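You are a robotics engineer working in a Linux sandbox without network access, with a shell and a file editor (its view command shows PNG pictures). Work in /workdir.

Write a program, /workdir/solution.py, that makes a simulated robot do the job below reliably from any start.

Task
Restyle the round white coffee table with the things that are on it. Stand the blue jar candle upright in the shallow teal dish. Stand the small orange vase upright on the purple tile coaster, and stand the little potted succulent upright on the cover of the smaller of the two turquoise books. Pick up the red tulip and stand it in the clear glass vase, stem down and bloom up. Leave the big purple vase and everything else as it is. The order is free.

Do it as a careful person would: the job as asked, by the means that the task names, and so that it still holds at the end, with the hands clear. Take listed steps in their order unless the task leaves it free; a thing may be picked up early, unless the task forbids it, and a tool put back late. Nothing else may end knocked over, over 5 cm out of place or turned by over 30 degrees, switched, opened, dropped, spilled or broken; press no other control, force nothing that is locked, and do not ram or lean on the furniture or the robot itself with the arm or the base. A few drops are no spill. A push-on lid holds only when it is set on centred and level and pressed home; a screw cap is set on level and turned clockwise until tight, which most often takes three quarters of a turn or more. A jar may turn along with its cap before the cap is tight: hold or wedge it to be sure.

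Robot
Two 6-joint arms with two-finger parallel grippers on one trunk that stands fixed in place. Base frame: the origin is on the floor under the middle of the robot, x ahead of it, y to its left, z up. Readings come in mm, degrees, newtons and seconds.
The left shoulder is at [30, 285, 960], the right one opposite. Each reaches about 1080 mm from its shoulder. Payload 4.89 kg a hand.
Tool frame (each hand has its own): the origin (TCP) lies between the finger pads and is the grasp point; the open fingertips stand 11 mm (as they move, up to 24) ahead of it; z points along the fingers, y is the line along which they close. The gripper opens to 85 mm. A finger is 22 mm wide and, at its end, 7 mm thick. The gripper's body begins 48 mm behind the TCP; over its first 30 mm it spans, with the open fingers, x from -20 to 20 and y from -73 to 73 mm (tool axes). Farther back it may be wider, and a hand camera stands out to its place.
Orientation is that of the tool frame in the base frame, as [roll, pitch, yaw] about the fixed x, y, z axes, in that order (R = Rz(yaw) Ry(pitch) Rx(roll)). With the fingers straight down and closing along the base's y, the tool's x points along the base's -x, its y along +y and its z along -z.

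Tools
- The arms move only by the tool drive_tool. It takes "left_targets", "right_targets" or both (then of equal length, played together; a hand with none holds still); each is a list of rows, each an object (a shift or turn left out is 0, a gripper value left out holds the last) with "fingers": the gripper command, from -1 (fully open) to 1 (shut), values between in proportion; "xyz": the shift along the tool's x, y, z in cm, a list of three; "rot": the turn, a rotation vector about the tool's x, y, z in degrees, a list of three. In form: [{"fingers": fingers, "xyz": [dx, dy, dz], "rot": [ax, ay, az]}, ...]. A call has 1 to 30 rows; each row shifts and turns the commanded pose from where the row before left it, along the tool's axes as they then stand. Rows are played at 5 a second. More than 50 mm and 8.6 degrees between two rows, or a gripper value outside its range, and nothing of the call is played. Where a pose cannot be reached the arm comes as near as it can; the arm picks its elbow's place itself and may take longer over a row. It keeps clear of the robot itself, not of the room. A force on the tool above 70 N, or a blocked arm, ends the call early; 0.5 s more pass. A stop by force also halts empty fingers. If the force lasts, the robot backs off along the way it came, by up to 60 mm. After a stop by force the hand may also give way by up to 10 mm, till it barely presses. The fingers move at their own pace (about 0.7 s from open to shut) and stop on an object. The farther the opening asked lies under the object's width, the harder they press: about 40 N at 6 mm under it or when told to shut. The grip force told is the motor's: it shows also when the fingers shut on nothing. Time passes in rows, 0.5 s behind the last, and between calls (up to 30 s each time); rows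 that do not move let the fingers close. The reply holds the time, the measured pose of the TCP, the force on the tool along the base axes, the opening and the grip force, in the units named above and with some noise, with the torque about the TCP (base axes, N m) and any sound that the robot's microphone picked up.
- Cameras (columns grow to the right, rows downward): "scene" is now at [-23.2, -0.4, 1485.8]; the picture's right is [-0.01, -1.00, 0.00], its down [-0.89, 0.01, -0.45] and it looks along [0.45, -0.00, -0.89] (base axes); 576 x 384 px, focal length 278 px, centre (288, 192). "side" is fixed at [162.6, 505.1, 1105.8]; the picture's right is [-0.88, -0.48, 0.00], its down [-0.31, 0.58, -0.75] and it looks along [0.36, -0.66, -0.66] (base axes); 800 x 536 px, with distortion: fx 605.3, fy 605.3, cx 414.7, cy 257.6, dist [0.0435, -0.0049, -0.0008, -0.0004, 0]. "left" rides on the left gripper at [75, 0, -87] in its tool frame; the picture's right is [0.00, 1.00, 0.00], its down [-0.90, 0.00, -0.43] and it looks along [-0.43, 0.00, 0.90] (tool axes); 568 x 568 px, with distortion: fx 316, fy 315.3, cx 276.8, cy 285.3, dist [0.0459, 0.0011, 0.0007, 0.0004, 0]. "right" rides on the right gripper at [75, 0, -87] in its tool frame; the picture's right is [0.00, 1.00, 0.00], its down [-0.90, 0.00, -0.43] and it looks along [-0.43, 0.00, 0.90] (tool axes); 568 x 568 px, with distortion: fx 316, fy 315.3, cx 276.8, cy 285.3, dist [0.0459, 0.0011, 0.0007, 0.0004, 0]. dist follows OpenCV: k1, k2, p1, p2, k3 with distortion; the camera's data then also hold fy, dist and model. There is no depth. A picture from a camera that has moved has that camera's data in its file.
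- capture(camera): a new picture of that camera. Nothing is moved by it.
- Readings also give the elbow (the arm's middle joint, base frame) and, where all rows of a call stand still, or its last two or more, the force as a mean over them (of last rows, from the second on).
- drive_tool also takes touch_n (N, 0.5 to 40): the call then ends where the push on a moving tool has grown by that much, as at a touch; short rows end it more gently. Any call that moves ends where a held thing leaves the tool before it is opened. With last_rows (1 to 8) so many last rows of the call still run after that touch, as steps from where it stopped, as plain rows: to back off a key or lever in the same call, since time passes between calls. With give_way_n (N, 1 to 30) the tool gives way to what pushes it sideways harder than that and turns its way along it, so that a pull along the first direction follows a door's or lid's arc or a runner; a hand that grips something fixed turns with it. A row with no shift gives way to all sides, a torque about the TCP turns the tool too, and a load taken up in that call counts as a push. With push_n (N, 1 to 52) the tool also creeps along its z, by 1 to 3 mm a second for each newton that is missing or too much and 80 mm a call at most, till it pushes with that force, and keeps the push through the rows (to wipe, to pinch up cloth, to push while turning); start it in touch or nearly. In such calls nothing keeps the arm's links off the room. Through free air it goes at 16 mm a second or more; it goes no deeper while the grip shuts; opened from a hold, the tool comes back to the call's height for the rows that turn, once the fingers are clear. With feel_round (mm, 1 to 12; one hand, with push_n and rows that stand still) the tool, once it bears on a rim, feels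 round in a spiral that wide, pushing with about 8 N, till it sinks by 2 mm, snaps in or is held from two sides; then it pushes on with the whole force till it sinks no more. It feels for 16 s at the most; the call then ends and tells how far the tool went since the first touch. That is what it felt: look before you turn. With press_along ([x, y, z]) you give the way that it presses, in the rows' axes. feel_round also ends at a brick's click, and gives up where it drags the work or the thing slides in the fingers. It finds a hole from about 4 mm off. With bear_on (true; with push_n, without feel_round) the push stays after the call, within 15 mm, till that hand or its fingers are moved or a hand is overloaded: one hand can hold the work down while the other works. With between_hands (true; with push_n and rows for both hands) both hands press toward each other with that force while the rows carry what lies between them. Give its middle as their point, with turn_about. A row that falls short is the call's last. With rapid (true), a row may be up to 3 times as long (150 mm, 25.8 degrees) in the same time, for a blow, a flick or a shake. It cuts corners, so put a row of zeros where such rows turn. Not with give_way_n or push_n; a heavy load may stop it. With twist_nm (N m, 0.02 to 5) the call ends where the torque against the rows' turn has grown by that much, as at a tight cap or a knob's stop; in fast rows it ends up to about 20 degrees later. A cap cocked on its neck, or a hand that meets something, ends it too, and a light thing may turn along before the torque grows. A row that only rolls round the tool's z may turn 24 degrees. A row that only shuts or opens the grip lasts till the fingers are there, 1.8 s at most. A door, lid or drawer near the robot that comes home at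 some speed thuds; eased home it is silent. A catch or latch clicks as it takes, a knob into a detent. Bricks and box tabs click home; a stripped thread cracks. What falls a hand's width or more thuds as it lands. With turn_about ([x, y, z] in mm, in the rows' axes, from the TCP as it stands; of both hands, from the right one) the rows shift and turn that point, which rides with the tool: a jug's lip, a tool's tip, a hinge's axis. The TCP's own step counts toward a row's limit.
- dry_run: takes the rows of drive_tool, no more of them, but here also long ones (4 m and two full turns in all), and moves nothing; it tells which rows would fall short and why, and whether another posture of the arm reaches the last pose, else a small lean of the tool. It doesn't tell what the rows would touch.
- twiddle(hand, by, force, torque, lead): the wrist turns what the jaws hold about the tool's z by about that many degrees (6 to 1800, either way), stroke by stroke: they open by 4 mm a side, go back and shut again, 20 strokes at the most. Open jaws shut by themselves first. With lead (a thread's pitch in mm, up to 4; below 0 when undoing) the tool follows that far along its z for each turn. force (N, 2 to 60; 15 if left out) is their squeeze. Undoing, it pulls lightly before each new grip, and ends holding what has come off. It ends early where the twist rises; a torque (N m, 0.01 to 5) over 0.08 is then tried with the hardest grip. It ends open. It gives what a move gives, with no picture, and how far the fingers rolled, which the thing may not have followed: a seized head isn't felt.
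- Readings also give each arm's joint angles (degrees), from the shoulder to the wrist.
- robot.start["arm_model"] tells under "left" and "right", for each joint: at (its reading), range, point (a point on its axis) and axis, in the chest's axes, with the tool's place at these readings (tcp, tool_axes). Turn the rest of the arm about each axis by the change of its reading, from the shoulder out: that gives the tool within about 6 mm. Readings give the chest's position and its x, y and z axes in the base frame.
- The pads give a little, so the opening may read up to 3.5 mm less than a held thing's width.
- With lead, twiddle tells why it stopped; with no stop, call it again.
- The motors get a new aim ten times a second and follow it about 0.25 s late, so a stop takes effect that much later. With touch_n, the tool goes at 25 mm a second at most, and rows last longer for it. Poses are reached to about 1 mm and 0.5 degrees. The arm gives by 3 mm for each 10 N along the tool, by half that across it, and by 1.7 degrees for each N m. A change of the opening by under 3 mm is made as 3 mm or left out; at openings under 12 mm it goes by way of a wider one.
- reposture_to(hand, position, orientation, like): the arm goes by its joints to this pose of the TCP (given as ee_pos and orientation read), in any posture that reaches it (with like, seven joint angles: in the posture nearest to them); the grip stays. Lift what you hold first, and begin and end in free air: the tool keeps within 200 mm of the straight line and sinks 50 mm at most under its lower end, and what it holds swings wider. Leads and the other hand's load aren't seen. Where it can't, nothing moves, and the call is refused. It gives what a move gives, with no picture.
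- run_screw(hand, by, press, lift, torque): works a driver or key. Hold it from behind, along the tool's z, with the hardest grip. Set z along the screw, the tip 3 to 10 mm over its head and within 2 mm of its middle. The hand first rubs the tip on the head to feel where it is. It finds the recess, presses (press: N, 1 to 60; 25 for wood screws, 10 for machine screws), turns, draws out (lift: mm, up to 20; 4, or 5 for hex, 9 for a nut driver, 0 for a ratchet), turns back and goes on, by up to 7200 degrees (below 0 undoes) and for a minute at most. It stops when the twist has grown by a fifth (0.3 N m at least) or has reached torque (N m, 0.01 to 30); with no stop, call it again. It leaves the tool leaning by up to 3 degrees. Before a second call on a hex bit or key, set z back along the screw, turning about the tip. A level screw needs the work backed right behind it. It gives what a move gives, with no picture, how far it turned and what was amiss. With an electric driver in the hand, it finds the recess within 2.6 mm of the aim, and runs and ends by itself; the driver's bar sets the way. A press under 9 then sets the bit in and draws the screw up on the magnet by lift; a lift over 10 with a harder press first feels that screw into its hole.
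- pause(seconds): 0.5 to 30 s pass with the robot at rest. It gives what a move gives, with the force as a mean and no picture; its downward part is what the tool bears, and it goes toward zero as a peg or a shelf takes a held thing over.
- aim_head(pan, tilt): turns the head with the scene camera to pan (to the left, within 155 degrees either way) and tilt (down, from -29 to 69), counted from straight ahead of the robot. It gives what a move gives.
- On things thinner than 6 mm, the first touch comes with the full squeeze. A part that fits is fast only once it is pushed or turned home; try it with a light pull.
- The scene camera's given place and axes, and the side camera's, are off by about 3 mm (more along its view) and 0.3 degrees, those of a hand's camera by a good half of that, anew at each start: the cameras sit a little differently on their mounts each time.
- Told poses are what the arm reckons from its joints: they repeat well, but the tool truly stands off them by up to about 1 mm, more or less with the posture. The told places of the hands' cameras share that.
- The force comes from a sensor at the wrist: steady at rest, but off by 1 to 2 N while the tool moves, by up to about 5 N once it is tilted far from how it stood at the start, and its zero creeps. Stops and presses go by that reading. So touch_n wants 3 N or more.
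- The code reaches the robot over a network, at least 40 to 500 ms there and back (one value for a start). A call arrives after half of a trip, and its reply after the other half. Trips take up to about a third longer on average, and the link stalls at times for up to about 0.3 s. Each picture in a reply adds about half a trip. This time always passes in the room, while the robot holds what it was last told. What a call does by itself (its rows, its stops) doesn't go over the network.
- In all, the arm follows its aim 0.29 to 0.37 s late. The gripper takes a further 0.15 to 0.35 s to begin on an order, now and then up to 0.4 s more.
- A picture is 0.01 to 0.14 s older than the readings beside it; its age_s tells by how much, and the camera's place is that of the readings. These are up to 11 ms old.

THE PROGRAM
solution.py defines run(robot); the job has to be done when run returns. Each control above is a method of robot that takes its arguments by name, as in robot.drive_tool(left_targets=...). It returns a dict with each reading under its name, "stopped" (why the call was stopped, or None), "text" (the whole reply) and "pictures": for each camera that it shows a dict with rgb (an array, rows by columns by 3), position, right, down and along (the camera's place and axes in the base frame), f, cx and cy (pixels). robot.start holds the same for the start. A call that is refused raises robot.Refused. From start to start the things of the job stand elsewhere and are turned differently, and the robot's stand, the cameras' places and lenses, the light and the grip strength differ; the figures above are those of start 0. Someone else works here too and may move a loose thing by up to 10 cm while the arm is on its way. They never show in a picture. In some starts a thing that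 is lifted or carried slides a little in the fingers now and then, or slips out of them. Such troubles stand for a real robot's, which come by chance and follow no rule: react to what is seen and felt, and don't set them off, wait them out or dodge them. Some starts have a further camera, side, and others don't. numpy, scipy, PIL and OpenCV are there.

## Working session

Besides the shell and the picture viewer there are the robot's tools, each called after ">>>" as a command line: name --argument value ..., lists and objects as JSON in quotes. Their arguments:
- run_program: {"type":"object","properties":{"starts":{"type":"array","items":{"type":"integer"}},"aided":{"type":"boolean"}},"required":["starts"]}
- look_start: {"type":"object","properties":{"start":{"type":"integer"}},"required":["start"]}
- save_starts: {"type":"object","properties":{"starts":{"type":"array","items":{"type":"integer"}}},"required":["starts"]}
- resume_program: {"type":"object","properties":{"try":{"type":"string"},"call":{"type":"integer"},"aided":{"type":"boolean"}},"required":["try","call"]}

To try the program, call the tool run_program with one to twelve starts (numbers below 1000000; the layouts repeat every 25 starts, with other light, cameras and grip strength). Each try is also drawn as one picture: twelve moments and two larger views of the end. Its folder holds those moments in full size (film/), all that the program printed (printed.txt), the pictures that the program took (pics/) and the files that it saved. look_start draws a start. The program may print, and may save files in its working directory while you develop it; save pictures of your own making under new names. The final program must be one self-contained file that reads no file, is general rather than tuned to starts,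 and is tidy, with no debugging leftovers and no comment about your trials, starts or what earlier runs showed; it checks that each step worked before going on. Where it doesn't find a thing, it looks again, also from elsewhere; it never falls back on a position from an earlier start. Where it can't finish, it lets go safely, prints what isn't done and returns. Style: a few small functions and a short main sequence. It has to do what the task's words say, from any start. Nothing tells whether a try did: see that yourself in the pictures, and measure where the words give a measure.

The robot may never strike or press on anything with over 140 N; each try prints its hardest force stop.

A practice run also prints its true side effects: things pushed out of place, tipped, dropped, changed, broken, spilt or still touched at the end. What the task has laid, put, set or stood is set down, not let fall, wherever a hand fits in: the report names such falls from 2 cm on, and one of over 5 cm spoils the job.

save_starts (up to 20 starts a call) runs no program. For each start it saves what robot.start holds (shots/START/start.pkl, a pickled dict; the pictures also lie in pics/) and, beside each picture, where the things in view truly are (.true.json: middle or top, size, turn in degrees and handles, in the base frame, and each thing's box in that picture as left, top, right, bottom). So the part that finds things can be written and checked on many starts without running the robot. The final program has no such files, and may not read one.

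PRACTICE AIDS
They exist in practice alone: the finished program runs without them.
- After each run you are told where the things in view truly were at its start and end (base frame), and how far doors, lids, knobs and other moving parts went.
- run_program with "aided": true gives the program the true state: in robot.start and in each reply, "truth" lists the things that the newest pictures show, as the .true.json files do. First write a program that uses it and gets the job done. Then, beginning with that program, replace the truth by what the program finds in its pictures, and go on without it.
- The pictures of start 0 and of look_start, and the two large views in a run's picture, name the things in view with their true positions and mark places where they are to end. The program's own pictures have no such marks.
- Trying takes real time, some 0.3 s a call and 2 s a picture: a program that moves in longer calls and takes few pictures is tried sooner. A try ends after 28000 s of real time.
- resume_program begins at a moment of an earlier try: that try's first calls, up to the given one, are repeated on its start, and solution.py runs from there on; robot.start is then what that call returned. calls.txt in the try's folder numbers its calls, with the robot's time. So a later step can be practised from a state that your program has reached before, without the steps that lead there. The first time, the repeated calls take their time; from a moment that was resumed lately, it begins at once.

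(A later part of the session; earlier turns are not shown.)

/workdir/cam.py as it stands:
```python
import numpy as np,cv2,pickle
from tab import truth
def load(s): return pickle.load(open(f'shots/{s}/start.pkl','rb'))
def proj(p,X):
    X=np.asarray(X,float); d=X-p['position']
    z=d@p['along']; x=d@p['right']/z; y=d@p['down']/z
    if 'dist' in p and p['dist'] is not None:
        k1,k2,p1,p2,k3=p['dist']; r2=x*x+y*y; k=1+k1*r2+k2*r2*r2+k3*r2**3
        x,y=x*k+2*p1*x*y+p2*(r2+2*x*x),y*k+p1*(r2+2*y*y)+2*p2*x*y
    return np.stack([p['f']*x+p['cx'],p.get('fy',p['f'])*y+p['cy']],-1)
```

```bash
cd /workdir && cat src/40_vision.py
```

```text
# ---------------------------------------------------------------- seeing

def lathe(profile, middle):
    """Points on a turned shape, from (height, radius) pairs."""
    around = heading(np.arange(0, 360, 12.0))
    return np.vstack([radius * around + (height - middle) * UP for height, radius in profile])


def cuboid(x, y, z):
    return np.array(np.meshgrid(x, y, z), float).reshape(3, -1).T


def strand(corners, count):
    """Points along a line through (x, z) corners."""
    x, z = np.array(corners, float).T
    along = np.linspace(z[0], z[-1], count)
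    return np.stack([np.interp(along, z, x), np.zeros(count), along], -1)


# Colours as ranges of hue, saturation and value.
COLOURS = {
    'orange': ((8, 33), (0.25, 2), (0.18, 2)), 'red': ((-14, 13), (0.38, 2), (0.2, 2)),
    'violet': ((222, 268), (0.13, 2), (0.1, 2)), 'purple': ((268, 312), (0.3, 2), (0.1, 2)),
    'teal': ((174, 192), (0.33, 2), (0.25, 2)), 'cover': ((189, 208), (0.42, 2), (0.25, 2)),
    'blue': ((184, 212), (0.14, 0.56), (0.3, 2)), 'green': ((68, 118), (0.27, 2), (0.15, 2)),
    'sage': ((112, 182), (0.1, 0.6), (-1, 0.62)), 'white': ((-200, 200), (-1, 0.19), (0.36, 2)),
}
EGG = [(1, 17), (10, 29), (20, 36.2), (30, 40.2), (41, 42.1), (52, 41.7), (64, 38.6), (76, 33.1),
       (86, 26.3), (96.5, 15)]
POT = [(0, 32), (6, 35), (40, 40.7), (65.3, 41.3)]
BLOOM = [(121, 4), (128, 13), (146, 18), (162, 16.5), (174, 11)]
# The tulip's axis runs along the top of its stem; the rest of the stem curves away from it.
STEM = [(43, -177), (28, -128), (16, -80), (7, -30), (1, 19), (0, 70), (0, 120)]
LEAVES = [(-4, -2), (-18, 47), (-26, 96)], [(12, 26), (25, 53), (33, 79)]
# Each thing is a list of parts around its middle: (kind, colour, weight, points). An 'area' is a
# convex patch of that colour, 'dots' lie on the colour, and the outline of an 'edge' or a 'line'
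# only has to show as a step or as a thin stroke.
MODELS = {
    'table': [('area', 'white', 1, lathe([(0, TABLE_RADIUS)], 0))],
    'purple vase': [('area', 'purple', 1, lathe([(0, 41), (150, 79), (185, 85), (212, 76),
                                                 (238, 35)], 138))],
    'big book': [('area', 'cover', 1, cuboid([-147.5, 147.5], [-112.5, 112.5], [17]))],
    'book': [('dots', 'cover', 0.3, cuboid([-115, -40, 40, 115], [-80, 80], [9])),
             ('edge', None, 2, cuboid([-125, 125], [-90, 90], [9])),
             ('edge', None, 1, cuboid([-125, 125], [-90, 90], [-9, 9]))],
    'dish': [('area', 'teal', 1, lathe([(18, 68), (30, 71)], 15.5))],
    'coaster': [('area', 'violet', 2, lathe([(0, 53.5), (12, 53.5)], 6)),
                ('area', 'red', 0.5, lathe([(12, 16)], 6))],
    'glass': [('line', None, 2, lathe([(219, 53.5)], 110)),
              ('line', None, 1, lathe([(0, 42), (140, 44)], 110))],
    'orange vase': [('area', 'orange', 1, lathe(EGG, 48)), ('edge', None, 1, lathe(EGG, 48))],
    'candle': [('area', 'blue', 2, lathe([(1, 35.3), (85, 38)], 42.5)),
               ('edge', None, 1, lathe([(85, 34)], 42.5))],
    'succulent': [('area', 'sage', 1, lathe([(66, 30), (73, 34), (88, 21), (102, 7)], 52.5)),
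                  ('edge', None, 2, lathe(POT, 52.5))],
    'bloom': [('area', 'red', 1, lathe(BLOOM, 150))],
    'tulip': [('area', 'red', 1, lathe(BLOOM, 0) @ [[1, 0, 0], [0, 1, 0], [-0.14, 0, 1]] + [16, 0, 0]),
              ('dots', 'green', 2, strand(STEM, 40)),
              ('dots', 'green', 0.4, np.vstack([strand(leaf, 8) for leaf in LEAVES]))],
}


def band(values, low, high, soft):
    return np.clip(np.minimum(values - low, high - values) / soft + 0.5, 0, 1)


class View:
    """One picture, freed of distortion, with the camera's place and what the robot hides."""

    def __init__(self, picture, eye, axes, white=1.0):
        self.eye, self.axes, self.layers = eye, axes, {}
        self.focal = np.array([picture['f'], picture.get('fy', picture['f'])])
        self.centre = np.array([picture['cx'], picture['cy']]) - 0.5
        matrix = np.vstack([np.column_stack([np.diag(self.focal), self.centre]), UP])
        lens = np.array(picture.get('dist', np.zeros(5)), float)
        self.rgb = (cv2.undistort(picture['rgb'], matrix, lens) / (255 * white)).astype(np.float32)
        filled = cv2.undistort(np.ones(self.rgb.shape[:2], np.float32), matrix, lens)
        self.open = cv2.erode(filled, np.ones((9, 9)), borderValue=0)

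    def project(self, points):
        local = (points - self.eye) @ self.axes.T
        return local[..., :2] / np.maximum(local[..., 2:], 5) * self.focal + self.centre

    def scale(self, point):
        """Pixels to the millimetre at that point."""
        return self.focal[0] / length(point - self.eye)

    def hide(self, points):
        """Leave the convex shape with these corners out of account."""
        points = points[(points - self.eye) @ self.axes[2] > 10]
        if len(points):
            cv2.fillConvexPoly(self.open, cv2.convexHull(self.project(points).astype(np.int32)), 0)

    def behind(self, shapes):
        """A copy of the view with these convex shapes hidden."""
        view = copy.copy(self)
        view.open = self.open.copy()
        for points in shapes:
            view.hide(points)
        return view

    def layer(self, colour, blur):
        """How much each pixel is of that colour (the picture itself for None), blurred."""
        if (colour, blur) not in self.layers:
            if blur:
                image = cv2.GaussianBlur(self.layer(colour, 0), (0, 0), blur)
            elif colour is None:
                image = self.rgb
            else:
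                hsv = cv2.cvtColor(cv2.GaussianBlur(self.rgb, (0, 0), 0.6), cv2.COLOR_RGB2HSV)
                (low, high), saturation, value = COLOURS[colour]
                image = (band(abs(wrap(hsv[..., 0] - (low + high) / 2)), -9, (high - low) / 2, 4)
                         * band(hsv[..., 1], *saturation, 0.1) * band(hsv[..., 2], *value, 0.12))
            self.layers[colour, blur] = image
        return self.layers[colour, blur]


def sample(image, pixels):
    return cv2.remap(image, pixels.astype(np.float32), None, cv2.INTER_LINEAR)


def colour_cast(picture):
    """The tint that a camera gives to white things, such as the table."""
    pixels = picture['rgb'].reshape(-1, 3).astype(float)
    top = pixels.max(1)
    pixels = np.vstack([pixels[(90 < top) & (top < 250) & (pixels.min(1) > 0.72 * top)], np.ones(3)])
    return np.median(pixels / pixels.mean(1, keepdims=True), 0)


def off_centre(picture):
    """How far a hand camera truly sits to the side, from the mirror line of the open fingers."""
    view = View(picture, CAMERA_PLACE, CAMERA_AXES)
    sides = np.broadcast_arrays(11.0, np.arange(-620, 621) / 10, np.arange(-28.0, 10)[:, None])
    grey = sample(np.sqrt(view.layer(None, 0.8).mean(-1)), view.project(np.stack(sides, -1)))
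    slope = np.tanh(150 * np.gradient(grey, axis=1))
    middles, finger = np.arange(560, 681), np.arange(380, 550)
    likeness = [-(slope[:, middle + finger] * slope[:, middle - finger]).mean() for middle in middles]
    return (620 - middles[np.argmax(likeness)]) / 10


def outline(pixels, count=48):
    """Evenly spaced points, with outward normals, on the convex hull of each set of pixels."""
    ways = heading(np.arange(0, 360, 7.5))[:, :2].astype(np.float32)
    rows = np.arange(len(pixels))[:, None]
    corners = pixels[rows, (ways @ pixels.astype(np.float32).transpose(0, 2, 1)).argmax(-1)]
    sides = np.roll(corners, -1, 1) - corners
    sizes = length(sides) + 1e-6
    ends = np.cumsum(sizes, 1)
    marks = ends[:, -1:] * (np.arange(count) + 0.5) / count
    k = (ends[:, None, :] < marks[:, :, None]).sum(-1)
    along = sides[rows, k] / sizes[rows, k, None]
    points = corners[rows, k] + along * (marks - ends[rows, k] + sizes[rows, k])[..., None]
    return points, along[..., ::-1] * [1, -1]


def ridge(image, points, across):
    """How much each point stands out from both of its neighbours, from 0 to 1."""
    on = sample(image, points)
    height = ((on - sample(image, points + across)) * (on - sample(image, points - across))).sum(-1)
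    height = np.sqrt(np.maximum(height, 0))
    return height / (height + 0.05)


def part_evidence(view, kind, colour, pixels, blur):
    """How well the picture bears out a part at each of its test points, and those points."""
    if kind == 'dots':
        share = sample(view.layer(colour, blur), pixels)
        return share / (share + 0.5), pixels
    points, normals = outline(pixels)
    if kind == 'line':
        image = view.layer(None, 0.8)
        return ridge(image, points, 3 * normals) - ridge(image, points, 3 * normals[..., ::-1] * [1, -1]), points
    inner, outer = points - 1.2 * blur * normals, points + 1.2 * blur * normals
    step = length(sample(view.layer(None, blur), inner) - sample(view.layer(None, blur), outer))
    edge = step / (step + 0.1)
    if kind == 'edge':
        return edge, points
    layer, core = view.layer(colour, blur), 0.65 * points + 0.35 * points.mean(1, keepdims=True)
    inside = sample(layer, inner)
    return 0.6 * (inside - sample(layer, outer)) + 0.25 * sample(layer, core) + 0.4 * edge * inside, points


def turn_of(pose):
    return Rotation.from_euler('xyz', pose[..., 3:], degrees=True).as_matrix()


def placed(points, pose):
    """A thing's own points in the base frame; its pose is [x, y, z, roll, pitch, yaw]."""
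    return pose[..., None, :3] + points @ np.swapaxes(turn_of(pose), -1, -2)


def match(views, name, poses, grain):
    """How well the thing fits the pictures at each pose, from 0 to about 1.

    A view counts the more the larger it shows the thing, up to a limit.
    """
    scales = [view.scale(poses[:, :3].mean(0)) for view in views]
    trusts = np.minimum(scales, 100 / max(length(part[3]).max() for part in MODELS[name]))
    score = 0
    for kind, colour, weight, points in MODELS[name]:
        points, total, seen = placed(points, poses), 0, 0.1 * trusts.max()
        for view, scale, trust in zip(views, scales, trusts):
            blur = max(grain, 2.5 * (kind == 'dots')) * scale
            blur = float(0.8 * 2 ** np.round(np.log2(max(blur / 0.8, 1))))
            evidence, pixels = part_evidence(view, kind, colour, view.project(points), blur)
            visible = trust * sample(view.open, pixels)
            total, seen = total + (evidence * visible).mean(1), seen + visible.mean(1)
        score = score + weight * total / seen
    return score / sum(part[2] for part in MODELS[name])


def tint(views, name, poses):
    """A quick measure of how much of the thing's colours the pictures show at each pose."""
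    total = np.zeros(len(poses))
    for kind, colour, weight, points in MODELS[name]:
        few = points[np.linspace(0, len(points) - 1, 12).astype(int)]
        few = placed((few + points.mean(0)) / 2 if kind == 'area' else few, poses)
        for view in views if colour else []:
            total += weight * sample(view.layer(colour, 3.2), view.project(few)).mean(1)
    return total


def in_batches(score, poses):
    return np.concatenate([score(part) for part in np.array_split(poses, len(poses) // 2000 + 1)])


def refine(views, name, pose, steps):
    """The best pose near this one, by the cross-entropy method, and how well it fits.

    The pose may change along each row of `steps`, by about as much as that row is long.
    """
    rng, steps = np.random.default_rng(0), steps[steps.any(1)]
    best, covariance = np.zeros(len(steps)), np.eye(len(steps))
    for grain in (4, 3, 3, 3, 1.5, 1.5, 1.5, 0.7, 0.7, 0.7):
        trials = np.vstack([best, rng.multivariate_normal(best, covariance, 30 * len(steps))])
        elite = trials[np.argsort(-match(views, name, pose + trials @ steps, grain))[:len(trials) // 7]]
        best = (elite[0] + elite.mean(0)) / 2
        covariance = 0.35 * covariance + 0.9 * np.cov(elite.T)
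    pose = pose + best @ steps
    return pose, match(views, name, pose[None], 0.7)[0]


def search(views, name, guesses, steps):
    """Refine the few best of many guessed poses."""
    if name != 'glass':
        colours = in_batches(lambda part: tint(views, name, part), guesses)
        guesses = guesses[np.argsort(-colours)[:9000 if 'book' in name else 1500]]
    scores, results = in_batches(lambda part: match(views, name, part, 4), guesses), []
    for _ in range(3):
        top = guesses[scores.argmax()]
        results.append(refine(views, name, top, steps))
        scores[length(guesses[:, :3] - top[:3]) + length(wrap(guesses[:, 3:] - top[3:])) < 25] = -1
    return max(results, key=lambda result: result[1])


def grid(centre, radius, step, z, turns=((0, 0, 0),)):
    """Poses on a level disc, with each of the given turns."""
    steps = np.arange(-(radius // step), radius // step + 1) * step
    spots = cuboid(steps, steps, [0])
    spots = spots[length(spots) <= radius] + [centre[0], centre[1], z]
    return np.vstack([np.hstack([spots, np.tile(turn, (len(spots), 1))]) for turn in turns])
```

```bash
cd /workdir && cat src/42_bot.py src/45_scene.py
```

```text
# ---------------------------------------------------------------- the robot

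class Arms:
    """The robot's hands and cameras, its last readings, and what each hand was last told."""

    def __init__(self, robot):
        self.robot, self.reply, self.white = robot, robot.start, {}
        self.aim = {hand: self.frame(hand) for hand in SIDE}
        self.side_shift = {hand: off_centre(robot.start['pictures'][hand]) for hand in SIDE}

    def frame(self, hand):
        turn = Rotation.from_euler('xyz', self.reply[hand + '_orientation'], degrees=True)
        return np.array(self.reply[hand + '_ee_pos'], float), turn

    def pose(self, hand, frame=None):
        position, turn = frame or self.frame(hand)
        x, y, z = turn.as_matrix().T
        yaw, pitch = np.degrees([np.arctan2(-y[0], y[1]), np.arctan2(-x[2], -z[2])])
        return unwound(hand, [*position, yaw, pitch])

    def width(self, hand):
        return self.reply[hand + '_gripper_width']

    def follow(self, hand, path, step=40.0, **options):
        """Drive along the poses in rows of about `step` mm; tells why it stopped, if it did."""
        path = np.vstack([self.pose(hand, self.aim[hand]), path])
        path[:, 3] = np.unwrap(path[:, 3], period=360)
        moves = np.diff(path, axis=0)
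        effort = np.maximum(length(moves[:, :3]) / step, length(moves[:, 3:]) / min(7, step / 4))
        marks = np.concatenate([[0], np.cumsum(effort + 1e-6)])
        stops = np.linspace(0, marks[-1], int(marks[-1]) + 2)[1:]
        poses = np.stack([np.interp(stops, marks, column) for column in path.T], -1)
        for first in range(0, len(poses), 30):
            rows = [self.row(hand, pose) for pose in poses[first:first + 30]]
            self.reply = self.robot.drive_tool(**{hand + '_targets': rows}, **options)
            if not self.reply['stopped'] and length(self.frame(hand)[0] - self.aim[hand][0]) > 8:
                return 'the %s arm fell short' % hand
            self.aim[hand] = self.frame(hand)
            if self.reply['stopped']:
                return self.reply['stopped']
        return None

    def row(self, hand, pose):
        position, turn = self.aim[hand]
        new_turn = Rotation.from_matrix(tool_axes(pose).T)
        self.aim[hand] = pose[:3], new_turn
        return {'xyz': (turn.inv().apply(pose[:3] - position) / 10).tolist(),
                'rot': (turn.inv() * new_turn).as_rotvec(degrees=True).tolist()}

    def set_jaws(self, hand, opening):
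        self.reply = self.robot.drive_tool(**{hand + '_targets': [{'fingers': 1 - opening / 42.5}]})

    def pause(self, seconds):
        self.reply = self.robot.pause(seconds=seconds)

    def look(self, *cameras):
        """New views from these cameras, with the robot's own parts left out of account."""
        views = []
        for camera in cameras:
            picture = self.robot.capture(camera=camera)['pictures'][camera]
            if camera in SIDE:
                position, turn = self.frame(camera)
                eye = position + turn.apply(CAMERA_PLACE + [0, self.side_shift[camera], 0])
                axes = turn.apply(CAMERA_AXES)
            else:
                eye = np.array(picture['position'], float)
                axes = np.array([picture[axis] for axis in ('right', 'down', 'along')], float)
            view = View(picture, eye, axes, self.white.setdefault(camera, colour_cast(picture)))
            views.append(view.behind(part for hand in SIDE for part in self.parts(hand, hand != camera)))
        return views

    def parts(self, hand, whole):
        """Convex shapes that cover the fingers and the palm, or the whole forearm too."""
        position, turn = self.frame(hand)
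        half, reach = self.width(hand) / 2, 0.15 * (85 - self.width(hand))
        shapes = [cuboid([-30, 22], [-45, 45], [-75, -48])]
        for side in (-1, 1):
            shapes.append(cuboid([-12, 12], side * (half + np.array([-1, 13])), [reach - 28, reach + 12]))
            shapes.append(np.vstack([cuboid([-20, 20], side * (half + np.array([2, 22])), [reach - 24]),
                                     cuboid([-20, 20], [12 * side, 72 * side], [-62])]))
        shapes = [position + turn.apply(shape) for shape in shapes]
        if whole:
            ball = lathe([(-0.95, 0.3), (-0.5, 0.87), (0, 1), (0.5, 0.87), (0.95, 0.3)], 0)
            shapes += [position + turn.apply(spot) + radius * ball for *spot, radius in HAND_BALLS[2:]]
            shapes += [spot + 56 * ball for spot in arm_balls(hand, self.pose(hand))[0]]
        return shapes


# ---------------------------------------------------------------- the things on the table

# For each thing, those that carry others first: half its height, and the fit that shows it is there.
THINGS = {
    'table': (0, 0.25), 'purple vase': (138, 0.25), 'big book': (17, 0.25), 'book': (9, 0.42),
    'dish': (15.5, 0.25), 'coaster': (6, 0.22), 'glass': (110, 0.17), 'orange vase': (48, 0.35),
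    'candle': (42.5, 0.3), 'succulent': (52.5, 0.3), 'tulip': (178, 0.3),
}
BOOKS = {'big book': (147.5, 112.5), 'book': (125, 90)}
# How far over its middle a thing carries another, and how far inside its edge that one has to stand.
SEATS = {'table': (0, 80), 'big book': (17, 42), 'book': (9, 42), 'coaster': (6, 32), 'dish': (-9.5, 56),
         'glass': (-98, 10)}
# A thing on its side: its tilts, and the height of its middle.
LYING = {'orange vase': ([-86], 42), 'candle': ([-88], 37), 'succulent': ([-79], 44), 'tulip': ([-87, 87], 19)}
# The sofa and the chair, from the table's middle: (x, y, half length, half width, height).
FURNITURE = [(400, 900, 1000, 495, 430), (-545, 900, 85, 505, 620), (400, 1100, 900, 440, 720),
             (-300, -1100, 400, 400, 680)]
POTS = ('orange vase', 'candle', 'succulent')
GOALS = {'orange vase': 'coaster', 'candle': 'dish', 'succulent': 'book', 'tulip': 'glass'}


def axis_of(pose):
    return turn_of(pose)[:, 2]


def upright(pose):
    return axis_of(pose)[2] > 0.9


class Scene:
    """Where the things are, as far as the pictures have shown."""

    def __init__(self):
        self.at, self.missing, self.lifted = {}, [], set()

    def shape(self, name):
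        """Blocks that cover the thing."""
        pose, middle = self.at[name], THINGS.get(name, [0])[0]
        if name == 'table':
            return [block(pose, 0, TABLE_Z, TABLE_RADIUS)] + [block(pose[:2] + (x, y), 0, top, half=half)
                                                              for x, y, *half, top in FURNITURE]
        if name == 'bloom':
            return [block(self.at['glass'], pose[2] - 140, pose[2] + 35, 20 + length(pose[:2] - self.at['glass'][:2]))]
        if name in BOOKS:
            return [block(pose, TABLE_Z, pose[2] + middle, 0, BOOKS[name], pose[5])]
        if not upright(pose) or name == 'tulip':
            return [block(pose, TABLE_Z, pose[2] + LYING[name][1], 42, (0, middle - 35), pose[5])]
        blocks = [block(pose, pose[2] - middle + low, pose[2] - middle + high, radius)
                  for low, high, radius in STACKS[name]]
        if name == 'purple vase':
            blocks.append(block(pose[:2] + [3, 22], 700, 950, 40, (40, 140)))
        return blocks

    def obstacles(self, hand, without=None):
        """Blocks for all the things, the robot's trunk and the other hand at its rest."""
        blocks = [block((40, 0), 760, 800, half=(125, 600)), block((0, 0), 0, 800, 100),
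                  block((410, -455 * SIDE[hand]), 820, 1400, 160)]
        return blocks + [part for name in self.at if name != without for part in self.shape(name)]

    def inside(self, name, spots):
        """How far each spot lies inside the thing's edge, seen from above."""
        return -distance(spots[..., :3], [self.shape(name)[0][:6] + [-1e4, 1e4]])

    def floor(self, name, spots):
        """The height of what would carry the thing at each spot."""
        height = np.full(spots.shape[:-1], TABLE_Z)
        for base in ('big book', 'book', 'coaster', 'dish') if name in POTS else ('big book',) * (name == 'book'):
            if base in self.at:
                height = np.where(self.inside(base, spots) > 0, self.seat(base)[2], height)
        return height

    def fit(self, name, views, centre, radius, lying):
        """The thing's best pose around that centre, standing or lying, and how well it fits."""
        height, turns, step = THINGS[name][0], [(0, 0, 0)], {'table': 20, 'glass': 5}.get(name, 8)
        if name in BOOKS:
            turns, step = [(0, 0, yaw) for yaw in range(0, 180, 6)], 9
        elif lying:
            (tilts, height), step = LYING[name], 11
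            turns = [(tilt, 0, yaw) for tilt in tilts for yaw in range(0, 360, 20 if name in POTS else 8)]
        guesses = grid(centre, radius, step, height, turns)
        guesses[:, 2] += self.floor(name, guesses)
        return search(views, name, guesses, np.diag([step / 2, step / 2, 0, 0, 0, 4 * (len(turns) > 1)]))

    def find(self, name, views, anywhere=False):
        """Look for the thing at and near its last place, or anywhere; tells whether it is seen.

        It counts as moved or tipped only if that fits the pictures clearly better.
        """
        last, results = self.at.get(name), []
        regions = [(self.at['table'], TABLE_RADIUS - 25)] if anywhere and 'table' in self.at else []
        stances = [name == 'tulip'] + [True] * (name in POTS)
        if name == 'table':
            regions = [((700, 0), 450)]
        elif name == 'book' and 'big book' in self.at:
            regions = [(self.at['big book'], 110)]
        if last is not None:
            views = [view.behind(self.in_front(name, view)) for view in views]
            regions.insert(0, (last, 125))
            stances = stances if anywhere else [not upright(last)]
        if last is not None and name not in self.lifted:
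            pose, score = refine(views, name, last, np.diag([2, 2, 0, 0, 0, name in BOOKS or not upright(last)]))
            results.append((score + 0.05, score, pose))
        for centre, radius in regions:
            for lying in stances:
                pose, score = self.fit(name, views, centre, radius, lying)
                results.append((score - 0.04 * (lying and name in POTS), score, pose))
            _, score, pose = max(results, key=lambda result: result[0])
            if score > THINGS[name][1]:
                self.at[name] = pose
                self.lifted.discard(name)
                return True
        return False

    def in_front(self, name, view):
        """Convex shapes that cover the things between the camera and that thing."""
        shapes, reach = [], length(self.at[name][:3] - view.eye) + 20
        for other in {*GOALS, 'purple vase'} & set(self.at) - {name}:
            if length(self.at[other][:3] - view.eye) < reach:
                for kind, _, _, points in MODELS[other]:
                    points = placed(points, self.at[other])
                    shapes += list(points[:, None] + cuboid(*[[-7, 7]] * 3)) if kind == 'dots' else [points]
        return shapes

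    def find_bloom(self, views):
        """Tell whether the tulip's bloom stands over the glass, as high as its stem is long."""
        self.at.pop('bloom', None)
        if 'glass' in self.at:
            guesses = np.vstack([grid(self.at['glass'], 130, 10, TABLE_Z + z) for z in (310, 325, 340)])
            pose, score = search(views, 'bloom', guesses, np.diag([5, 5, 5, 8, 8, 0]))
            if score > 0.3 and 295 < pose[2] - TABLE_Z < 360:
                self.at['bloom'] = pose
                self.at.pop('tulip', None)
        return 'bloom' in self.at

    def seat(self, name):
        """The middle of the face on which the thing carries another."""
        return self.at[name][:3] + SEATS[name][0] * UP

    def stands_on(self, name, base):
        """Whether the thing stands upright on that base, well inside its edge."""
        foot = self.at[name][:3] - THINGS[name][0] * axis_of(self.at[name])
        return (upright(self.at[name]) and self.inside(base, foot) > SEATS[base][1]
                and abs(foot[2] - self.seat(base)[2]) < 10)

    def done(self, name):
        if name in self.missing or GOALS[name] in self.missing:
            return False
        return 'bloom' in self.at if name == 'tulip' else self.stands_on(name, GOALS[name])
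```

```bash
cd /workdir && cat src/50_task.py
```

```text
# ---------------------------------------------------------------- the job

# Grips on a standing thing: (merit, pitch, how far short of its axis, height over its foot).
GRIPS = {
    'orange vase': [(8, 45, 2, 46), (6, 35, 3, 47), (4, -35, -3, 47), (6, -45, -2, 46), (-6, 20, 1, 50)],
    'candle': [(3, 0, 0, 55), (4, 15, 0, 55), (4, 30, 0, 56), (-15, 45, 0, 61), (0, -15, 0, 55),
               (0, -30, 0, 56), (-18, -45, 0, 61)],
    'succulent': [(8, 45, 0, 55), (5, 53, 0, 53), (5, 35, 0, 57), (0, 20, 0, 60), (-3, 0, 0, 60), (3, -35, 0, 57),
                  (6, -45, 0, 55), (6, -60, 0, 50)],
    'tulip': [(4, 55, 6, 276), (0, 45, 6, 276), (0, 65, 6, 276)],
}
# The jaws' opening on the way in, and the least and most that they read when they hold the thing.
JAWS = {'orange vase': (85, 79, 86), 'candle': (85, 70, 79), 'succulent': (85, 78, 86), 'tulip': (24, 2, 14)}
# Stations on the way to a grip: (back along the fingers, up).
APPROACH = [(90, 60), (90, 0), (45, 0), (0, 0)]
# Places from which the left hand sees the table; the first is where it rests.
LOOKOUTS = [(450, 400, 900, -55, 27), (420, 170, 960, -20, 20), (540, 520, 900, -80, 27)]
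TRIES = 5


def lookout(hand, index=0):
    return np.array(LOOKOUTS[index], float) * [1, SIDE[hand], 1, SIDE[hand], 1]


def survey(arms, scene):
    """Find all the things, and look from elsewhere too while one is missing."""
    def seek(names):
        return [name for name in names if not (name == 'tulip' and scene.find_bloom(views))
                and not scene.find(name, views, anywhere=True)]

    views = arms.look('scene', *SIDE)
    scene.missing = seek(THINGS)
    for hand, index in [(hand, index) for index in (1, 2) for hand in SIDE]:
        if scene.missing:
            arms.follow(hand, [lookout(hand, index)])
            views += arms.look(hand)
            arms.follow(hand, [lookout(hand)])
            scene.missing = seek(scene.missing)


def travel(arms, scene, hand, pose):
    """Bring an empty hand to the pose, round all that is in the way."""
    if length(arms.pose(hand) - pose) > 3:
        stop = arms.follow(hand, find_path(hand, arms.pose(hand), pose, scene.obstacles(hand)))
        if stop:
            raise Trouble(stop)


def grip_poses(name, pose, grip, yaws):
    """The tool poses that hold a thing with that grip, one for each heading."""
    _, pitch, short, height = grip
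    axis, ahead = axis_of(pose), heading(yaws)
    tilt = np.arctan2(ahead @ axis, axis[2])[:, None]
    points = pose[:3] + (height - THINGS[name][0]) * axis - short * (np.cos(tilt) * ahead - np.sin(tilt) * UP)
    return np.column_stack([points, yaws, pitch - np.degrees(tilt)])


def headings(pose):
    """The headings from which level jaws can close across the thing's axis."""
    x, y, _ = axis_of(pose)
    return np.arange(-180.0, 180, 10) if upright(pose) else np.degrees(np.arctan2(y, x)) + np.array([0, 180])


def hover(name, pose):
    """The pose over a goal from which a load can sink straight into it."""
    return shifted(pose, up=255 if name == 'tulip' else 60)


def glance(name, pose):
    """The same, tilted where that is needed for the hand camera to see the goal."""
    return hover(name, pose) - [0, 0, 0, 0, 30 * (name == 'tulip')]


class Transfer:
    """One attempt to bring one thing to its goal."""

    def __init__(self, arms, scene, name, attempt):
        self.arms, self.scene, self.name, self.goal = arms, scene, name, GOALS[name]
        self.rng, self.whim = np.random.default_rng(attempt), 4.0 * attempt
        self.hand = self.grip = self.pick = self.place = self.offset = self.hold = None
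        self.gripped = False

    def spot(self, offset):
        """The place for the thing's foot, that far off the goal's middle."""
        return self.scene.seat(self.goal) + offset

    def choose(self):
        """Choose a way to the goal or, if no hand has one, to a free place on the table near it."""
        self.goal, offsets = GOALS[self.name], [(0, 0, 0)]
        if self.goal == 'book':
            offsets += [(x, y, 0) for x, y in ((-15, 0), (-30, 0), (-25, -20), (-25, 20))]
        best = max(self.ways(np.array(offsets, float), np.zeros(3)), key=lambda way: way[0], default=None)
        if best is None and self.name in POTS:
            wish, self.goal = self.spot(0) - self.scene.at['table'][:3], 'table'
            offsets = grid((0, 0), TABLE_RADIUS - 110, 50, 0)[:, :3]
            best = max(self.ways(offsets, wish), key=lambda way: way[0], default=None)
        if best is None:
            raise Trouble('there is no room to take it or to set it down')
        self.hand, self.grip, self.offset, self.pick, self.place = best[1:]

    def ways(self, offsets, wish):
        """For each hand, grip and free spot, the two headings that leave most room at both ends."""
        name, start = self.name, self.scene.at[self.name]
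        others = [part for other in self.scene.at if other not in (name, self.goal)
                  for part in self.scene.shape(other)]
        level = self.spot(0)[2] + 5
        others = [part[:6] + [0, 1e4] for part in others if part[6] < level + 100 and part[7] > level]
        free = offsets[distance(self.spot(offsets), others) > (50 if self.goal == 'table' else 40)]
        for hand, grip in [(hand, grip) for hand in SIDE for grip in GRIPS[name]]:
            blocks = self.scene.obstacles(hand, name)
            picks = unwound(hand, grip_poses(name, start, grip, headings(start)))
            stations = [shifted(picks, *station) for station in APPROACH + [(0, 40)]]
            before = np.minimum(clearance(hand, np.array(stations), blocks).min(0), 30)[:, None]
            for offset in free:
                end = np.r_[self.spot(offset) + THINGS[name][0] * UP, 0, 0, 0]
                places = unwound(hand, grip_poses(name, end, grip, headings(end)))
                stations = [shifted(places, *station) for station in APPROACH]
                stations += [hover(name, places), glance(name, places)]
                after = np.minimum(clearance(hand, np.array(stations), blocks).min(0), 30)
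                least = np.minimum(before, after)
                merit = before + after + 2 * np.minimum(least, 15) - 0.03 * abs(picks[:, None, 3] - places[:, 3])
                i, j = np.unravel_index(np.where(least > 0, merit, -1e3).argmax(), merit.shape)
                if least[i, j] > 0:
                    liking = (grip[0] - 0.4 * length(offset - wish) + 0.01 * SIDE[hand] * (start[1] + end[1])
                              + self.whim * self.rng.normal())
                    yield merit[i, j] + liking, hand, grip, offset, picks[i], places[j]

    def close_in(self):
        """Bring the open jaws round the thing, steered by the hand camera; tells whether they are."""
        arms, scene, hand, name = self.arms, self.scene, self.hand, self.name
        for index, station in enumerate(APPROACH[:-1]):
            if not scene.find(name, arms.look(hand)):
                break
            yaws = self.pick[3:4] if upright(scene.at[name]) else headings(scene.at[name])
            yaws = self.pick[3] + wrap(yaws - self.pick[3])
            aim = grip_poses(name, scene.at[name], self.grip, yaws)[abs(yaws - self.pick[3]).argmin()]
            if length(aim - self.pick) > (20 if index < 2 else 12):
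                break
            self.pick, onward = aim, shifted(aim, *APPROACH[index + 1])
            arms.follow(hand, [shifted(aim, *station), onward], step=4 if index == 2 else 10, touch_n=5)
            if length(arms.pose(hand)[:3] - onward[:3]) > 5:
                break
        else:
            if match(arms.look(hand), name, scene.at[name][None], 3)[0] > 0.3:
                return True
        arms.follow(hand, [shifted(self.pick, *station) for station in APPROACH[index::-1]], step=12)
        return False

    def take(self):
        """Go to the thing, wherever it is by now, and shut the jaws on it."""
        arms, scene, name = self.arms, self.scene, self.name
        opening, least, most = JAWS[name]
        for _ in range(3):
            self.choose()
            for other in SIDE:
                if other != self.hand:
                    travel(arms, scene, other, lookout(other))
            travel(arms, scene, self.hand, shifted(self.pick, *APPROACH[0]))
            arms.set_jaws(self.hand, opening)
            if self.close_in():
                break
            if not scene.find(name, arms.look('scene', *SIDE), anywhere=True):
                raise Trouble('it is not to be seen')
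        else:
            raise Trouble('the jaws could not be brought round it')
        self.gripped = True
        arms.set_jaws(self.hand, 0)
        if not least < arms.width(self.hand) < most:
            raise Trouble('the jaws did not close on it as they should')
        self.note_hold(scene.at[name])
        self.hold[0][1] = 0

    def note_hold(self, pose):
        position, turn = self.arms.frame(self.hand)
        self.hold = turn.inv().apply(pose[:3] - position), turn.inv().as_matrix() @ turn_of(pose)
        self.scene.at[self.name] = pose
        self.scene.lifted.add(self.name)

    def held_pose(self, twist=(0, 0, 0)):
        """The pose of the load if it sits as last seen, but for a twist about the tool's axes."""
        position, turn = self.arms.frame(self.hand)
        turn = turn * Rotation.from_rotvec(twist, degrees=True)
        angles = Rotation.from_matrix(turn.as_matrix() @ self.hold[1]).as_euler('xyz', degrees=True)
        return np.r_[position + turn.apply(self.hold[0]), angles]

    def check_hold(self, views):
        """See how the thing now sits in the jaws; tells how far it has slid."""
        expected = self.held_pose()
        sink, ahead = np.r_[-UP, 0, 0, 0], np.r_[heading(self.arms.pose(self.hand)[3]), 0, 0, 0]
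        steps = [3 * sink, 0.7 * ahead]
        if self.name == 'tulip':
            twists = [0, 4, 0], 4 * self.hold[1][:, 2]
            steps = [3 * sink, 3 * ahead] + [wrap(self.held_pose(twist) - expected) for twist in twists]
        guesses = expected + np.outer(np.arange(-4, 40, 4), sink)
        pose, score = search(views, self.name, guesses, np.array(steps))
        unmoved = match(views, self.name, expected[None], 0.7)[0]
        self.note_hold(pose if score > max(unmoved + 0.04, 0.25) else expected)
        return length(self.scene.at[self.name][:3] - expected[:3])

    def move(self, path, step, **options):
        """Move with the load; tells whether a touch ended the move."""
        stop = self.arms.follow(self.hand, path, step, **options)
        if stop:
            self.arms.pause(1)
        if self.arms.width(self.hand) < 0.6 * JAWS[self.name][1]:
            self.hold = None
            raise Trouble('it slipped out of the jaws')
        if stop and not options:
            raise Trouble(stop)
        return bool(stop)

    def carry(self, pose):
        """Bring the load to the pose, low over the table and round all that is in the way."""
        middle, turn = self.hold
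        spots, radius = np.outer([30 - THINGS[self.name][0], 10], UP), 42
        if self.name == 'tulip':
            spots, radius = np.vstack([strand(STEM, 7), 155 * UP]), 22
        balls = FINGER_BALLS + [(*(middle + turn @ spot), radius) for spot in spots]
        blocks = self.scene.obstacles(self.hand, self.name)
        self.move(find_path(self.hand, self.arms.pose(self.hand), pose, blocks, balls, True), 25)

    def standing(self, spot, yaw):
        """The tool pose in which the load stands upright on that spot."""
        middle, turn = self.hold
        pose = np.array([0, 0, 0, yaw, np.degrees(np.arctan2(-turn[0, 2], -turn[2, 2]))])
        foot = [STEM[0][0] / 2 * (self.name == 'tulip'), 0, -THINGS[self.name][0]]
        pose[:3] = spot - (middle + turn @ foot) @ tool_axes(pose)
        return pose

    def lower(self, pose):
        """Sink toward the pose until the load is felt to rest on something."""
        return (self.move([shifted(pose, up=12)], 5, touch_n=5)
                or self.move([shifted(pose, up=-12)], 1.5, touch_n=3.5))

    def look_at_goal(self):
        views = self.arms.look('scene', *SIDE)
        self.check_hold(views)
        return self.scene.find(self.goal, views)

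    def deliver(self):
        """Carry the load over its goal, wherever that is by now, and set it down there."""
        name = self.name
        for _ in range(4):
            pose = self.standing(self.spot(self.offset), self.place[3])
            self.carry(glance(name, pose))
            if not self.look_at_goal():
                raise Trouble('the %s is not to be seen' % self.goal)
            aim = self.standing(self.spot(self.offset), self.place[3])
            if length(aim[:2] - pose[:2]) > 25:
                continue
            self.move([hover(name, aim)], 15)
            touched = self.lower(aim)
            self.look_at_goal()
            if touched and self.scene.stands_on(name, self.goal):
                self.hold = None
                return
            self.move([hover(name, aim)], 15)
        raise Trouble('it did not come to rest on the %s' % self.goal)

    def put_back(self):
        """Set the load down where it was taken from."""
        self.carry(shifted(self.pick, up=50))
        self.check_hold(self.arms.look(self.hand))
        if not self.lower(self.pick):
            self.move([shifted(self.pick, up=-40)], 1.5, touch_n=3.5)

    def withdraw(self):
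        """Open the hand and draw it back as far as there is room."""
        self.arms.set_jaws(self.hand, 85)
        here, blocks = self.arms.pose(self.hand), self.scene.obstacles(self.hand, self.name)
        for back, up in APPROACH[-2::-1]:
            if clearance(self.hand, shifted(here, back, up), blocks) < -3:
                break
            if self.arms.follow(self.hand, [shifted(here, back, up)], 6 if back < 50 else 20):
                break

    def perform(self):
        self.take()
        self.move([shifted(self.arms.pose(self.hand), up=40)], 10)
        if self.check_hold(self.arms.look('scene', *SIDE)) > (18 if self.name in POTS else 45):
            raise Trouble('it has slid too far in the jaws')
        self.deliver()

    def finish(self):
        """Let go safely, whatever has happened, and bring the hands to their rests."""
        if self.hold:
            try:
                self.put_back()
            except Trouble:
                if self.hold:
                    here = self.arms.pose(self.hand)
                    self.arms.follow(self.hand, [shifted(here, up=TABLE_Z - here[2])], 3, touch_n=4)
        if self.gripped:
            self.withdraw()
        for hand in SIDE:
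            travel(self.arms, self.scene, hand, lookout(hand))
            if self.arms.width(hand) < 80:
                self.arms.set_jaws(hand, 85)


def attempt(step, name):
    try:
        step()
    except Trouble as trouble:
        print('%s: %s' % (name, trouble))


def run(robot):
    arms, scene, tries = Arms(robot), Scene(), dict.fromkeys(GOALS, 0)
    for hand in SIDE:
        arms.follow(hand, [lookout(hand)])
    while True:
        survey(arms, scene)
        undone = [name for name in GOALS if not scene.done(name)]
        name = next((name for name in undone if tries[name] < TRIES), None)
        if name is None:
            break
        if not {name, GOALS[name]} & set(scene.missing) and {'table', 'purple vase', 'glass'} <= set(scene.at):
            transfer = Transfer(arms, scene, name, tries[name])
            attempt(transfer.perform, name)
            attempt(transfer.finish, name)
        tries[name] += 1
    print('Not done: ' + ', '.join(undone) if undone else 'All four things stand in their places.')
```

```bash
cd /workdir && cat dev.py sm.py rv.py ih.py t3.py; ls runs
```

```text
import pickle as _pk, time as _tm, traceback as _tb
np.set_printoptions(suppress=True,precision=1,linewidth=220)
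_print=print
def log(*a):
    with open('log.txt','a') as f: f.write(' '.join(('%.2f'%x if isinstance(x,(float,np.floating)) else str(x)) for x in a)+'\n')
def print(*a): log('PRINT',*a)
_N={'orange vase':'small orange vase','candle':'jar candle','succulent':'succulent','dish':'teal dish','coaster':'tile coaster','glass':'glass vase','purple vase':'purple vase','book':'Sea Glass book','big book':'Coastal Houses book','tulip':'red tulip','bloom':'red tulip'}
_S={'k':0,'truth':{},'calls':0}
class _R:
    def __init__(s,r):
        s.r=r; s.start=r.start; s.Refused=r.Refused
        if 'left' not in r.start.get('pictures',{}) or 'right' not in r.start.get('pictures',{}):
            s.start=dict(r.pause(seconds=.5)); s.start['pictures']={h:r.capture(camera=h)['pictures'][h] for h in SIDE}
    def __getattr__(s,n):
        def f(**k):
            o=getattr(s.r,n)(**k); _S['calls']+=1; _S['last']=o
            for t in o.get('truth',[]):
                if 'centre' in t: _S['truth'][t['name']]=t
            h=[l for l in o['text'].split('\n') if 'heard' in l]
            if h: log('      SOUND',h)
            return o
        return f
def _err(name,pose):
    t=_S['truth'].get(_N.get(name))
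    if not t: return ''
    e=(placed(np.array([[11.,0,0]]),pose)[0] if name=='tulip' else pose[:3])-t['centre']; return 'err %s tilt %s%s'%(e,t['tilt'],' BIG' if length(e)>9 and name!='bloom' else '')
_look=Arms.look
def _l(self,*cams):
    out=[]
    for c in cams:
        v=_look(self,c)[0]; _S['k']+=1; v.k=_S['k']; out.append(v)
        _pk.dump(dict(pic=_S['last']['pictures'][c],eye=v.eye,axes=v.axes,open=(v.open*255).astype(np.uint8),truth=dict(_S['truth']),reply={k:x for k,x in self.reply.items() if k not in('pictures','truth')}),open('%03d_%s.pkl'%(v.k,c),'wb'))
    return out
Arms.look=_l
_fit=Scene.find
def _f(self,name,views,anywhere=False):
    ok=_fit(self,name,views,anywhere)
    if name not in self.at: log('    fit',name,[v.k for v in views],'[0 0 0 0 0 0] 0.00 err [0 0 0] NOTFOUND'); return ok
    p=self.at[name]; s=match([v.behind(self.in_front(name,v)) for v in views],name,p[None],.7)[0]; e=_err(name,p)
    if not ok or not _S.get('survey') or 'BIG' in e or s<THINGS[name][1]+.04 or (name in POTS and not upright(p)): log('    fit',name,[v.k for v in views],p,s,e,'' if ok else 'NOTFOUND','LYING'*(name in POTS and not upright(p)))
    return ok
Scene.find=_f
_sv=survey
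def survey(arms,scene):
    _S['survey']=1; t0=_tm.process_time(); _sv(arms,scene); _S['survey']=0
    log('SURVEY t',arms.reply['time'],'pic',_S['k'],'cpu %.0f'%(_tm.process_time()-t0),'missing',scene.missing,'done',[n for n in GOALS if scene.done(n)],scene.at.get('bloom',''))
    _pk.dump(dict(scene.at),open('%03d_scene_at.pk'%_S['k'],'wb'))
_fo=Arms.follow
def _g(self,hand,path,step=40.0,**o):
    s=_fo(self,hand,path,step,**o); r=self.reply
    log('  #%d'%_S['calls'],r['time'],hand[0],self.pose(hand),'F',r[hand+'_wrist_force'],'w',r[hand+'_gripper_width'],('STOP '+s[:75]) if s else ''); return s
Arms.follow=_g
_sj=Arms.set_jaws
def _j(self,hand,o): _sj(self,hand,o); log('  #%d'%_S['calls'],'jaws',o,'->',self.width(hand),self.reply[hand+'_grasp_force'],self.reply[hand+'_wrist_force'])
Arms.set_jaws=_j
_ch=Transfer.choose
def _c(self): _ch(self); log('CHOOSE',self.name,self.goal,self.hand,self.grip,self.offset,self.pick,self.place)
Transfer.choose=_c
_hold=Transfer.check_hold
def _h(self,views):
    d=_hold(self,views); p=self.scene.at[self.name]
    log('    hold',self.name,[v.k for v in views],'slid',d,p,match(views,self.name,p[None],.7)[0],_err(self.name,p)); return d
Transfer.check_hold=_h
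_run=run
def run(robot):
    t0=_tm.time()
    try: _run(_R(robot))
    except Exception: log(_tb.format_exc()); raise
    finally: log('END real %.0f cpu %.0f'%(_tm.time()-t0,_tm.process_time()))
import sys,re,glob
for d in sys.argv[1:]:
  for d in sorted(glob.glob('runs/'+d)):
    print('==',d); o=[]
    for l in open(d+'/log.txt').read().split('\n'):
        if l.startswith('CHOOSE'):
            m=re.match(r'CHOOSE (.*?) (\w+) (left|right) \(\S+ (\S+),',l); o.append('[%s>%s %s%s]'%(m[1][:4],m[2][:4],m[3][0],m[4]))
        elif l.startswith('PRINT'): o.append('!'+l[6:60])
        elif l.startswith('SURVEY'):
            m=re.search(r'pic (\d+).*missing (\[.*?\])',l); o.append('S%s%s'%(m[1],'' if m[2]=='[]' else m[2]))
        elif 'SOUND' in l: o.append(l.strip()[6:50])
        elif l.startswith('END') : o.append(l)
        elif l.startswith('Traceback'): o.append('CRASH')
        elif 'hold' in l:
            m=re.search(r'hold (.*?) \[(\d+).*slid (\S+) \[.*?\] (\S+) err (\[.*?\])',l)
            e=[float(x) for x in m[5][1:-1].split()]; n=sum(x*x for x in e)**.5
            if (float(m[3])>(6 if m[1]!='tulip' else 25)) or n>(7 if m[1]!='tulip' else 18) or float(m[4])<.3: o.append('hold%s:slid%.0f,s%.2f,e%.0f'%(m[2],float(m[3]),float(m[4]),n))
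        elif ' fit ' in l and 'err' in l:
            m=re.search(r'fit (.*?) \[(\d+).*?\] \[.*?\] (\S+) err (\[.*?\])',l); e=[float(x) for x in m[4][1:-1].split()]; n=sum(x*x for x in e)**.5
            if n>12 or (m[1]=='glass' and float(m[3])<.19) or 'NOTF' in l or 'LYING' in l: o.append('fit%s:%s,s%s,e%.0f%s'%(m[2],m[1][:6],m[3],n,'NOT'*('NOTF' in l)+'LYING'*('LYING' in l)))
        elif 'STOP' in l and 'changed by as much' not in l: o.append(l.split()[0]+l[l.index('STOP')+4:][-45:])
    print(' '.join(o))
exec(''.join(open(f'/workdir/src/{n}.py').read() for n in ('10_head','20_plan','40_vision','42_bot','45_scene','50_task')))
import pickle,glob,time,sys
from mont import mont
np.set_printoptions(suppress=True,precision=1,linewidth=200)
NAMES={'orange vase':'small orange vase','candle':'jar candle','succulent':'succulent','dish':'teal dish','coaster':'tile coaster','glass':'glass vase','purple vase':'purple vase','book':'Sea Glass book','big book':'Coastal Houses book','tulip':'red tulip'}
def lv(run,k):
    f=glob.glob('/workdir/runs/%s/%03d_*.pkl'%(run,k))[0]; d=pickle.load(open(f,'rb'))
    cam=f.split('_')[-1][:-4]; f0=sorted(glob.glob('/workdir/runs/%s/*_%s.pkl'%(run,cam)))[0]
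    v=View(d['pic'],d['eye'],d['axes'],colour_cast(pickle.load(open(f0,'rb'))['pic'])); v.open=d['open'].astype(np.float32)/255; v.truth=d['truth']; v.reply=d['reply']; v.k=k; v.cam=f.split('_')[-1][:-4]
    return v
def at(run,k):
    fs=[f for f in sorted(glob.glob('/workdir/runs/%s/*_scene_at.pk'%run)) if int(f.split('/')[-1][:3])<=k]
    return pickle.load(open(fs[-1],'rb'))
def base(v): return ((np.clip(v.rgb,0,1)*(.5+.5*v.open[...,None]))[...,::-1]*255).astype(np.uint8).copy()
def draw(v,name,pose,im=None,col=(0,255,0)):
    if im is None: im=base(v)
    for kind,c,w,pts in MODELS[name]:
        px=v.project(placed(pts,np.array(pose,float)[None])); px=px[0] if kind=='dots' else outline(px)[0][0]
        for q in px:
            if abs(q).max()<2000: cv2.circle(im,tuple((q*16).astype(int)),20,col,-1,cv2.LINE_AA,4)
    return im
import re
def fitof(run,k):
    for l in open('/workdir/runs/%s/log.txt'%run):
        m=re.match(r'    (?:fit|hold) (.*?) \[([\d, ]+)\].*?\[(.*?)\]',l)
        if m and k in eval('[%s]'%m[2]): yield m[1],np.array(m[3].split(),float)
def crop(v,im,p,mm=230):
    c=v.project(np.array(p[:3],float)); r=int(mm*v.scale(np.array(p[:3],float))); return cv2.getRectSubPix(im,(2*r,2*r),tuple(map(float,c)))
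def draw2(v,name,pose,im,col,z=1):
    for kind,c,w,pts in MODELS[name]:
        px=v.project(placed(pts,np.array(pose,float)[None])); px=px[0] if kind=='dots' else outline(px)[0][0]
        for q in px[::2]:
            if abs(q).max()<2000: cv2.circle(im,tuple((((q+.5)*z-.5)*16).astype(int)),24,col,-1,cv2.LINE_AA,4)
def show(run,k,held,mm=230,fits=None):
    v=lv(run,k); F=fits or list(fitof(run,k)); p=F[0][1]; z=1 if v.cam==held else max(1,round(210/(mm*v.scale(p[:3]))))
    im=cv2.resize(base(v),None,fx=z,fy=z,interpolation=cv2.INTER_CUBIC)
    for (n,q),col in zip(F,[(255,0,255),(255,255,0),(0,255,0)]*9): draw2(v,n,q,im,col,z)
    if v.cam!=held:
        r=int(mm*z*v.scale(p[:3])); im=cv2.getRectSubPix(im,(2*r,2*r),tuple(map(float,np.clip(v.project(p[:3])*z,0,568*z))))
    return im
# replay in-hand fits
from rv import *
def mkarms(reply):
    a=Arms.__new__(Arms); a.reply=reply; return a
name=sys.argv[1]
for run in [r[5:] for a in sys.argv[2:] for r in sorted(glob.glob('runs/'+a))]:
    t=None; last=None; o=[]
    for l in open('runs/%s/log.txt'%run):
        if l.startswith('CHOOSE'): hand=l.split('(')[0].split()[-1]; t=None
        m=re.match(r'    (fit|hold) %s \[([\d, ]+)\].*?\[(.*?)\]'%name,l)
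        if not m: continue
        ks=eval('[%s]'%m[2]); p=np.array(m[3].split(),float)
        if m[1]=='fit': last=p,ks[0]; continue
        V=[lv(run,k) for k in ks]
        if t is None:
            sc=Scene(); sc.at=at(run,ks[0]); t=Transfer(mkarms(lv(run,last[1]+1).reply),sc,name,0); t.hand=hand; t.note_hold(last[0] if name in POTS or run>'012' else refine([lv(run,last[1])],name,last[0]+[-11,0,0,0,0,8],np.diag([3,3,0,0,0,3.]))[0]); o.append(str(sc.at[name])); o.append('\n  ')
            t.hold[0][1]=0
        t.arms.reply=V[0].reply; d=t.check_hold(V); q=sc.at[name]; T=V[-1].truth[NAMES[name]]
        s=match(V,name,q[None],.7)[0]
        if name=='tulip': o.append('%d:sl%.0f s%.2f end%s tilt%.0f/%d e%.0f'%(ks[0],d,s,(t.hold[0]+t.hold[1]@[43,0,-177]).round().astype(int),np.degrees(np.arcsin(axis_of(q)[2])),T['tilt'],length(placed(np.array([[11.,0,0]]),q)[0]-T['centre'])))
        else: o.append('%d:sl%.0f s%.2f e%s'%(ks[0],d,s,(q[:3]-T['centre']).round().astype(int)))
    print(run,' '.join(o))
exec(open('solution.py').read())
import sys,time
from cam import truth
np.set_printoptions(suppress=True,precision=0,linewidth=200)
NAMES={'orange vase':'small orange vase','candle':'jar candle','succulent':'succulent','dish':'teal dish','coaster':'tile coaster','glass':'glass vase','purple vase':'purple vase','book':'Sea Glass book','big book':'Coastal Houses book','tulip':'red tulip'}
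def mkscene(s):
    T=truth(s); sc=Scene(); P=np.array(T['purple vase']['centre'],float); sc.at['table']=np.r_[P[:2]+[-114,138],402,0,0,0]
    for n,tn in NAMES.items():
        t=T.get(tn) or T.get(tn+'_top')
        if n=='big book': sc.at[n]=np.r_[P[:2]+[-30,261],419,0,0,-88]; continue
        sc.at[n]=np.r_[t['centre'],-87*(n=='tulip'),0,t['yaw']-82*(n=='tulip')].astype(float)
    return sc
if __name__=='__main__':
  for s in range(int(sys.argv[1]),25,2):
    sc=mkscene(s); o=[]
    todo=list(GOALS)
    while todo:
        n=todo.pop(0)
        t=Transfer(None,sc,n,0); t0=time.time()
        try:
            t.choose(); h=t.hand; B=sc.obstacles(h,n)
            c1=min(clearance(h,shifted(t.pick,*a),B) for a in APPROACH); c2=min(clearance(h,shifted(t.place,*a),B) for a in APPROACH)
            find_path(h,lookout(h),shifted(t.pick,*APPROACH[0]),sc.obstacles(h))
            ax=tool_axes(t.pick); t.hold=(ax@(sc.at[n][:3]-t.pick[:3]),ax@turn_of(sc.at[n]))
            class A:
                def pose(s,h): return shifted(t.pick,up=40)
            t.arms=A(); P=[]; t.move=lambda p,s:P.append(p); t.carry(glance(n,t.standing(t.spot(t.offset),t.place[3])))
            sc.at[n]=np.r_[t.spot(t.offset)+THINGS[n][0]*UP,0,0,0]
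            if t.goal=='table' and len(o)<6: todo.insert(0,n); o.append('RELAY')
            if n=='tulip': sc.at['bloom']=sc.at.pop(n)+[60,0,150,0,0,0]
            find_path(h,shifted(t.place,*APPROACH[0]),lookout(h),sc.obstacles(h))
            o.append('%s p%d y%.0f>%.0f c%.0f/%.0f z%.0f%s %.0fs'%(h[0],t.grip[1],t.pick[3],t.place[3],c1,c2,P[0][:,2].max(),' o%.0f'%length(t.offset) if t.offset.any() else '',time.time()-t0))
        except Trouble as e: o.append('TROUBLE %s %s'%(n,e))
    print(s,' | '.join(o))
003_start0
004_start0
005_start1
006_start10
006_start2
006_start3
006_start4
006_start5
006_start7
006_start8
006_start9
007_start0
007_start2
007_start3
007_start6
008_start25
008_start26
008_start27
008_start28
008_start29
008_start30
008_start31
008_start32
008_start33
008_start34
008_start35
008_start36
009_start2
009_start3
010_start2
011_start1
011_start10
011_start16
011_start5
011_start7
011_start9
012_start5
013_start5
```

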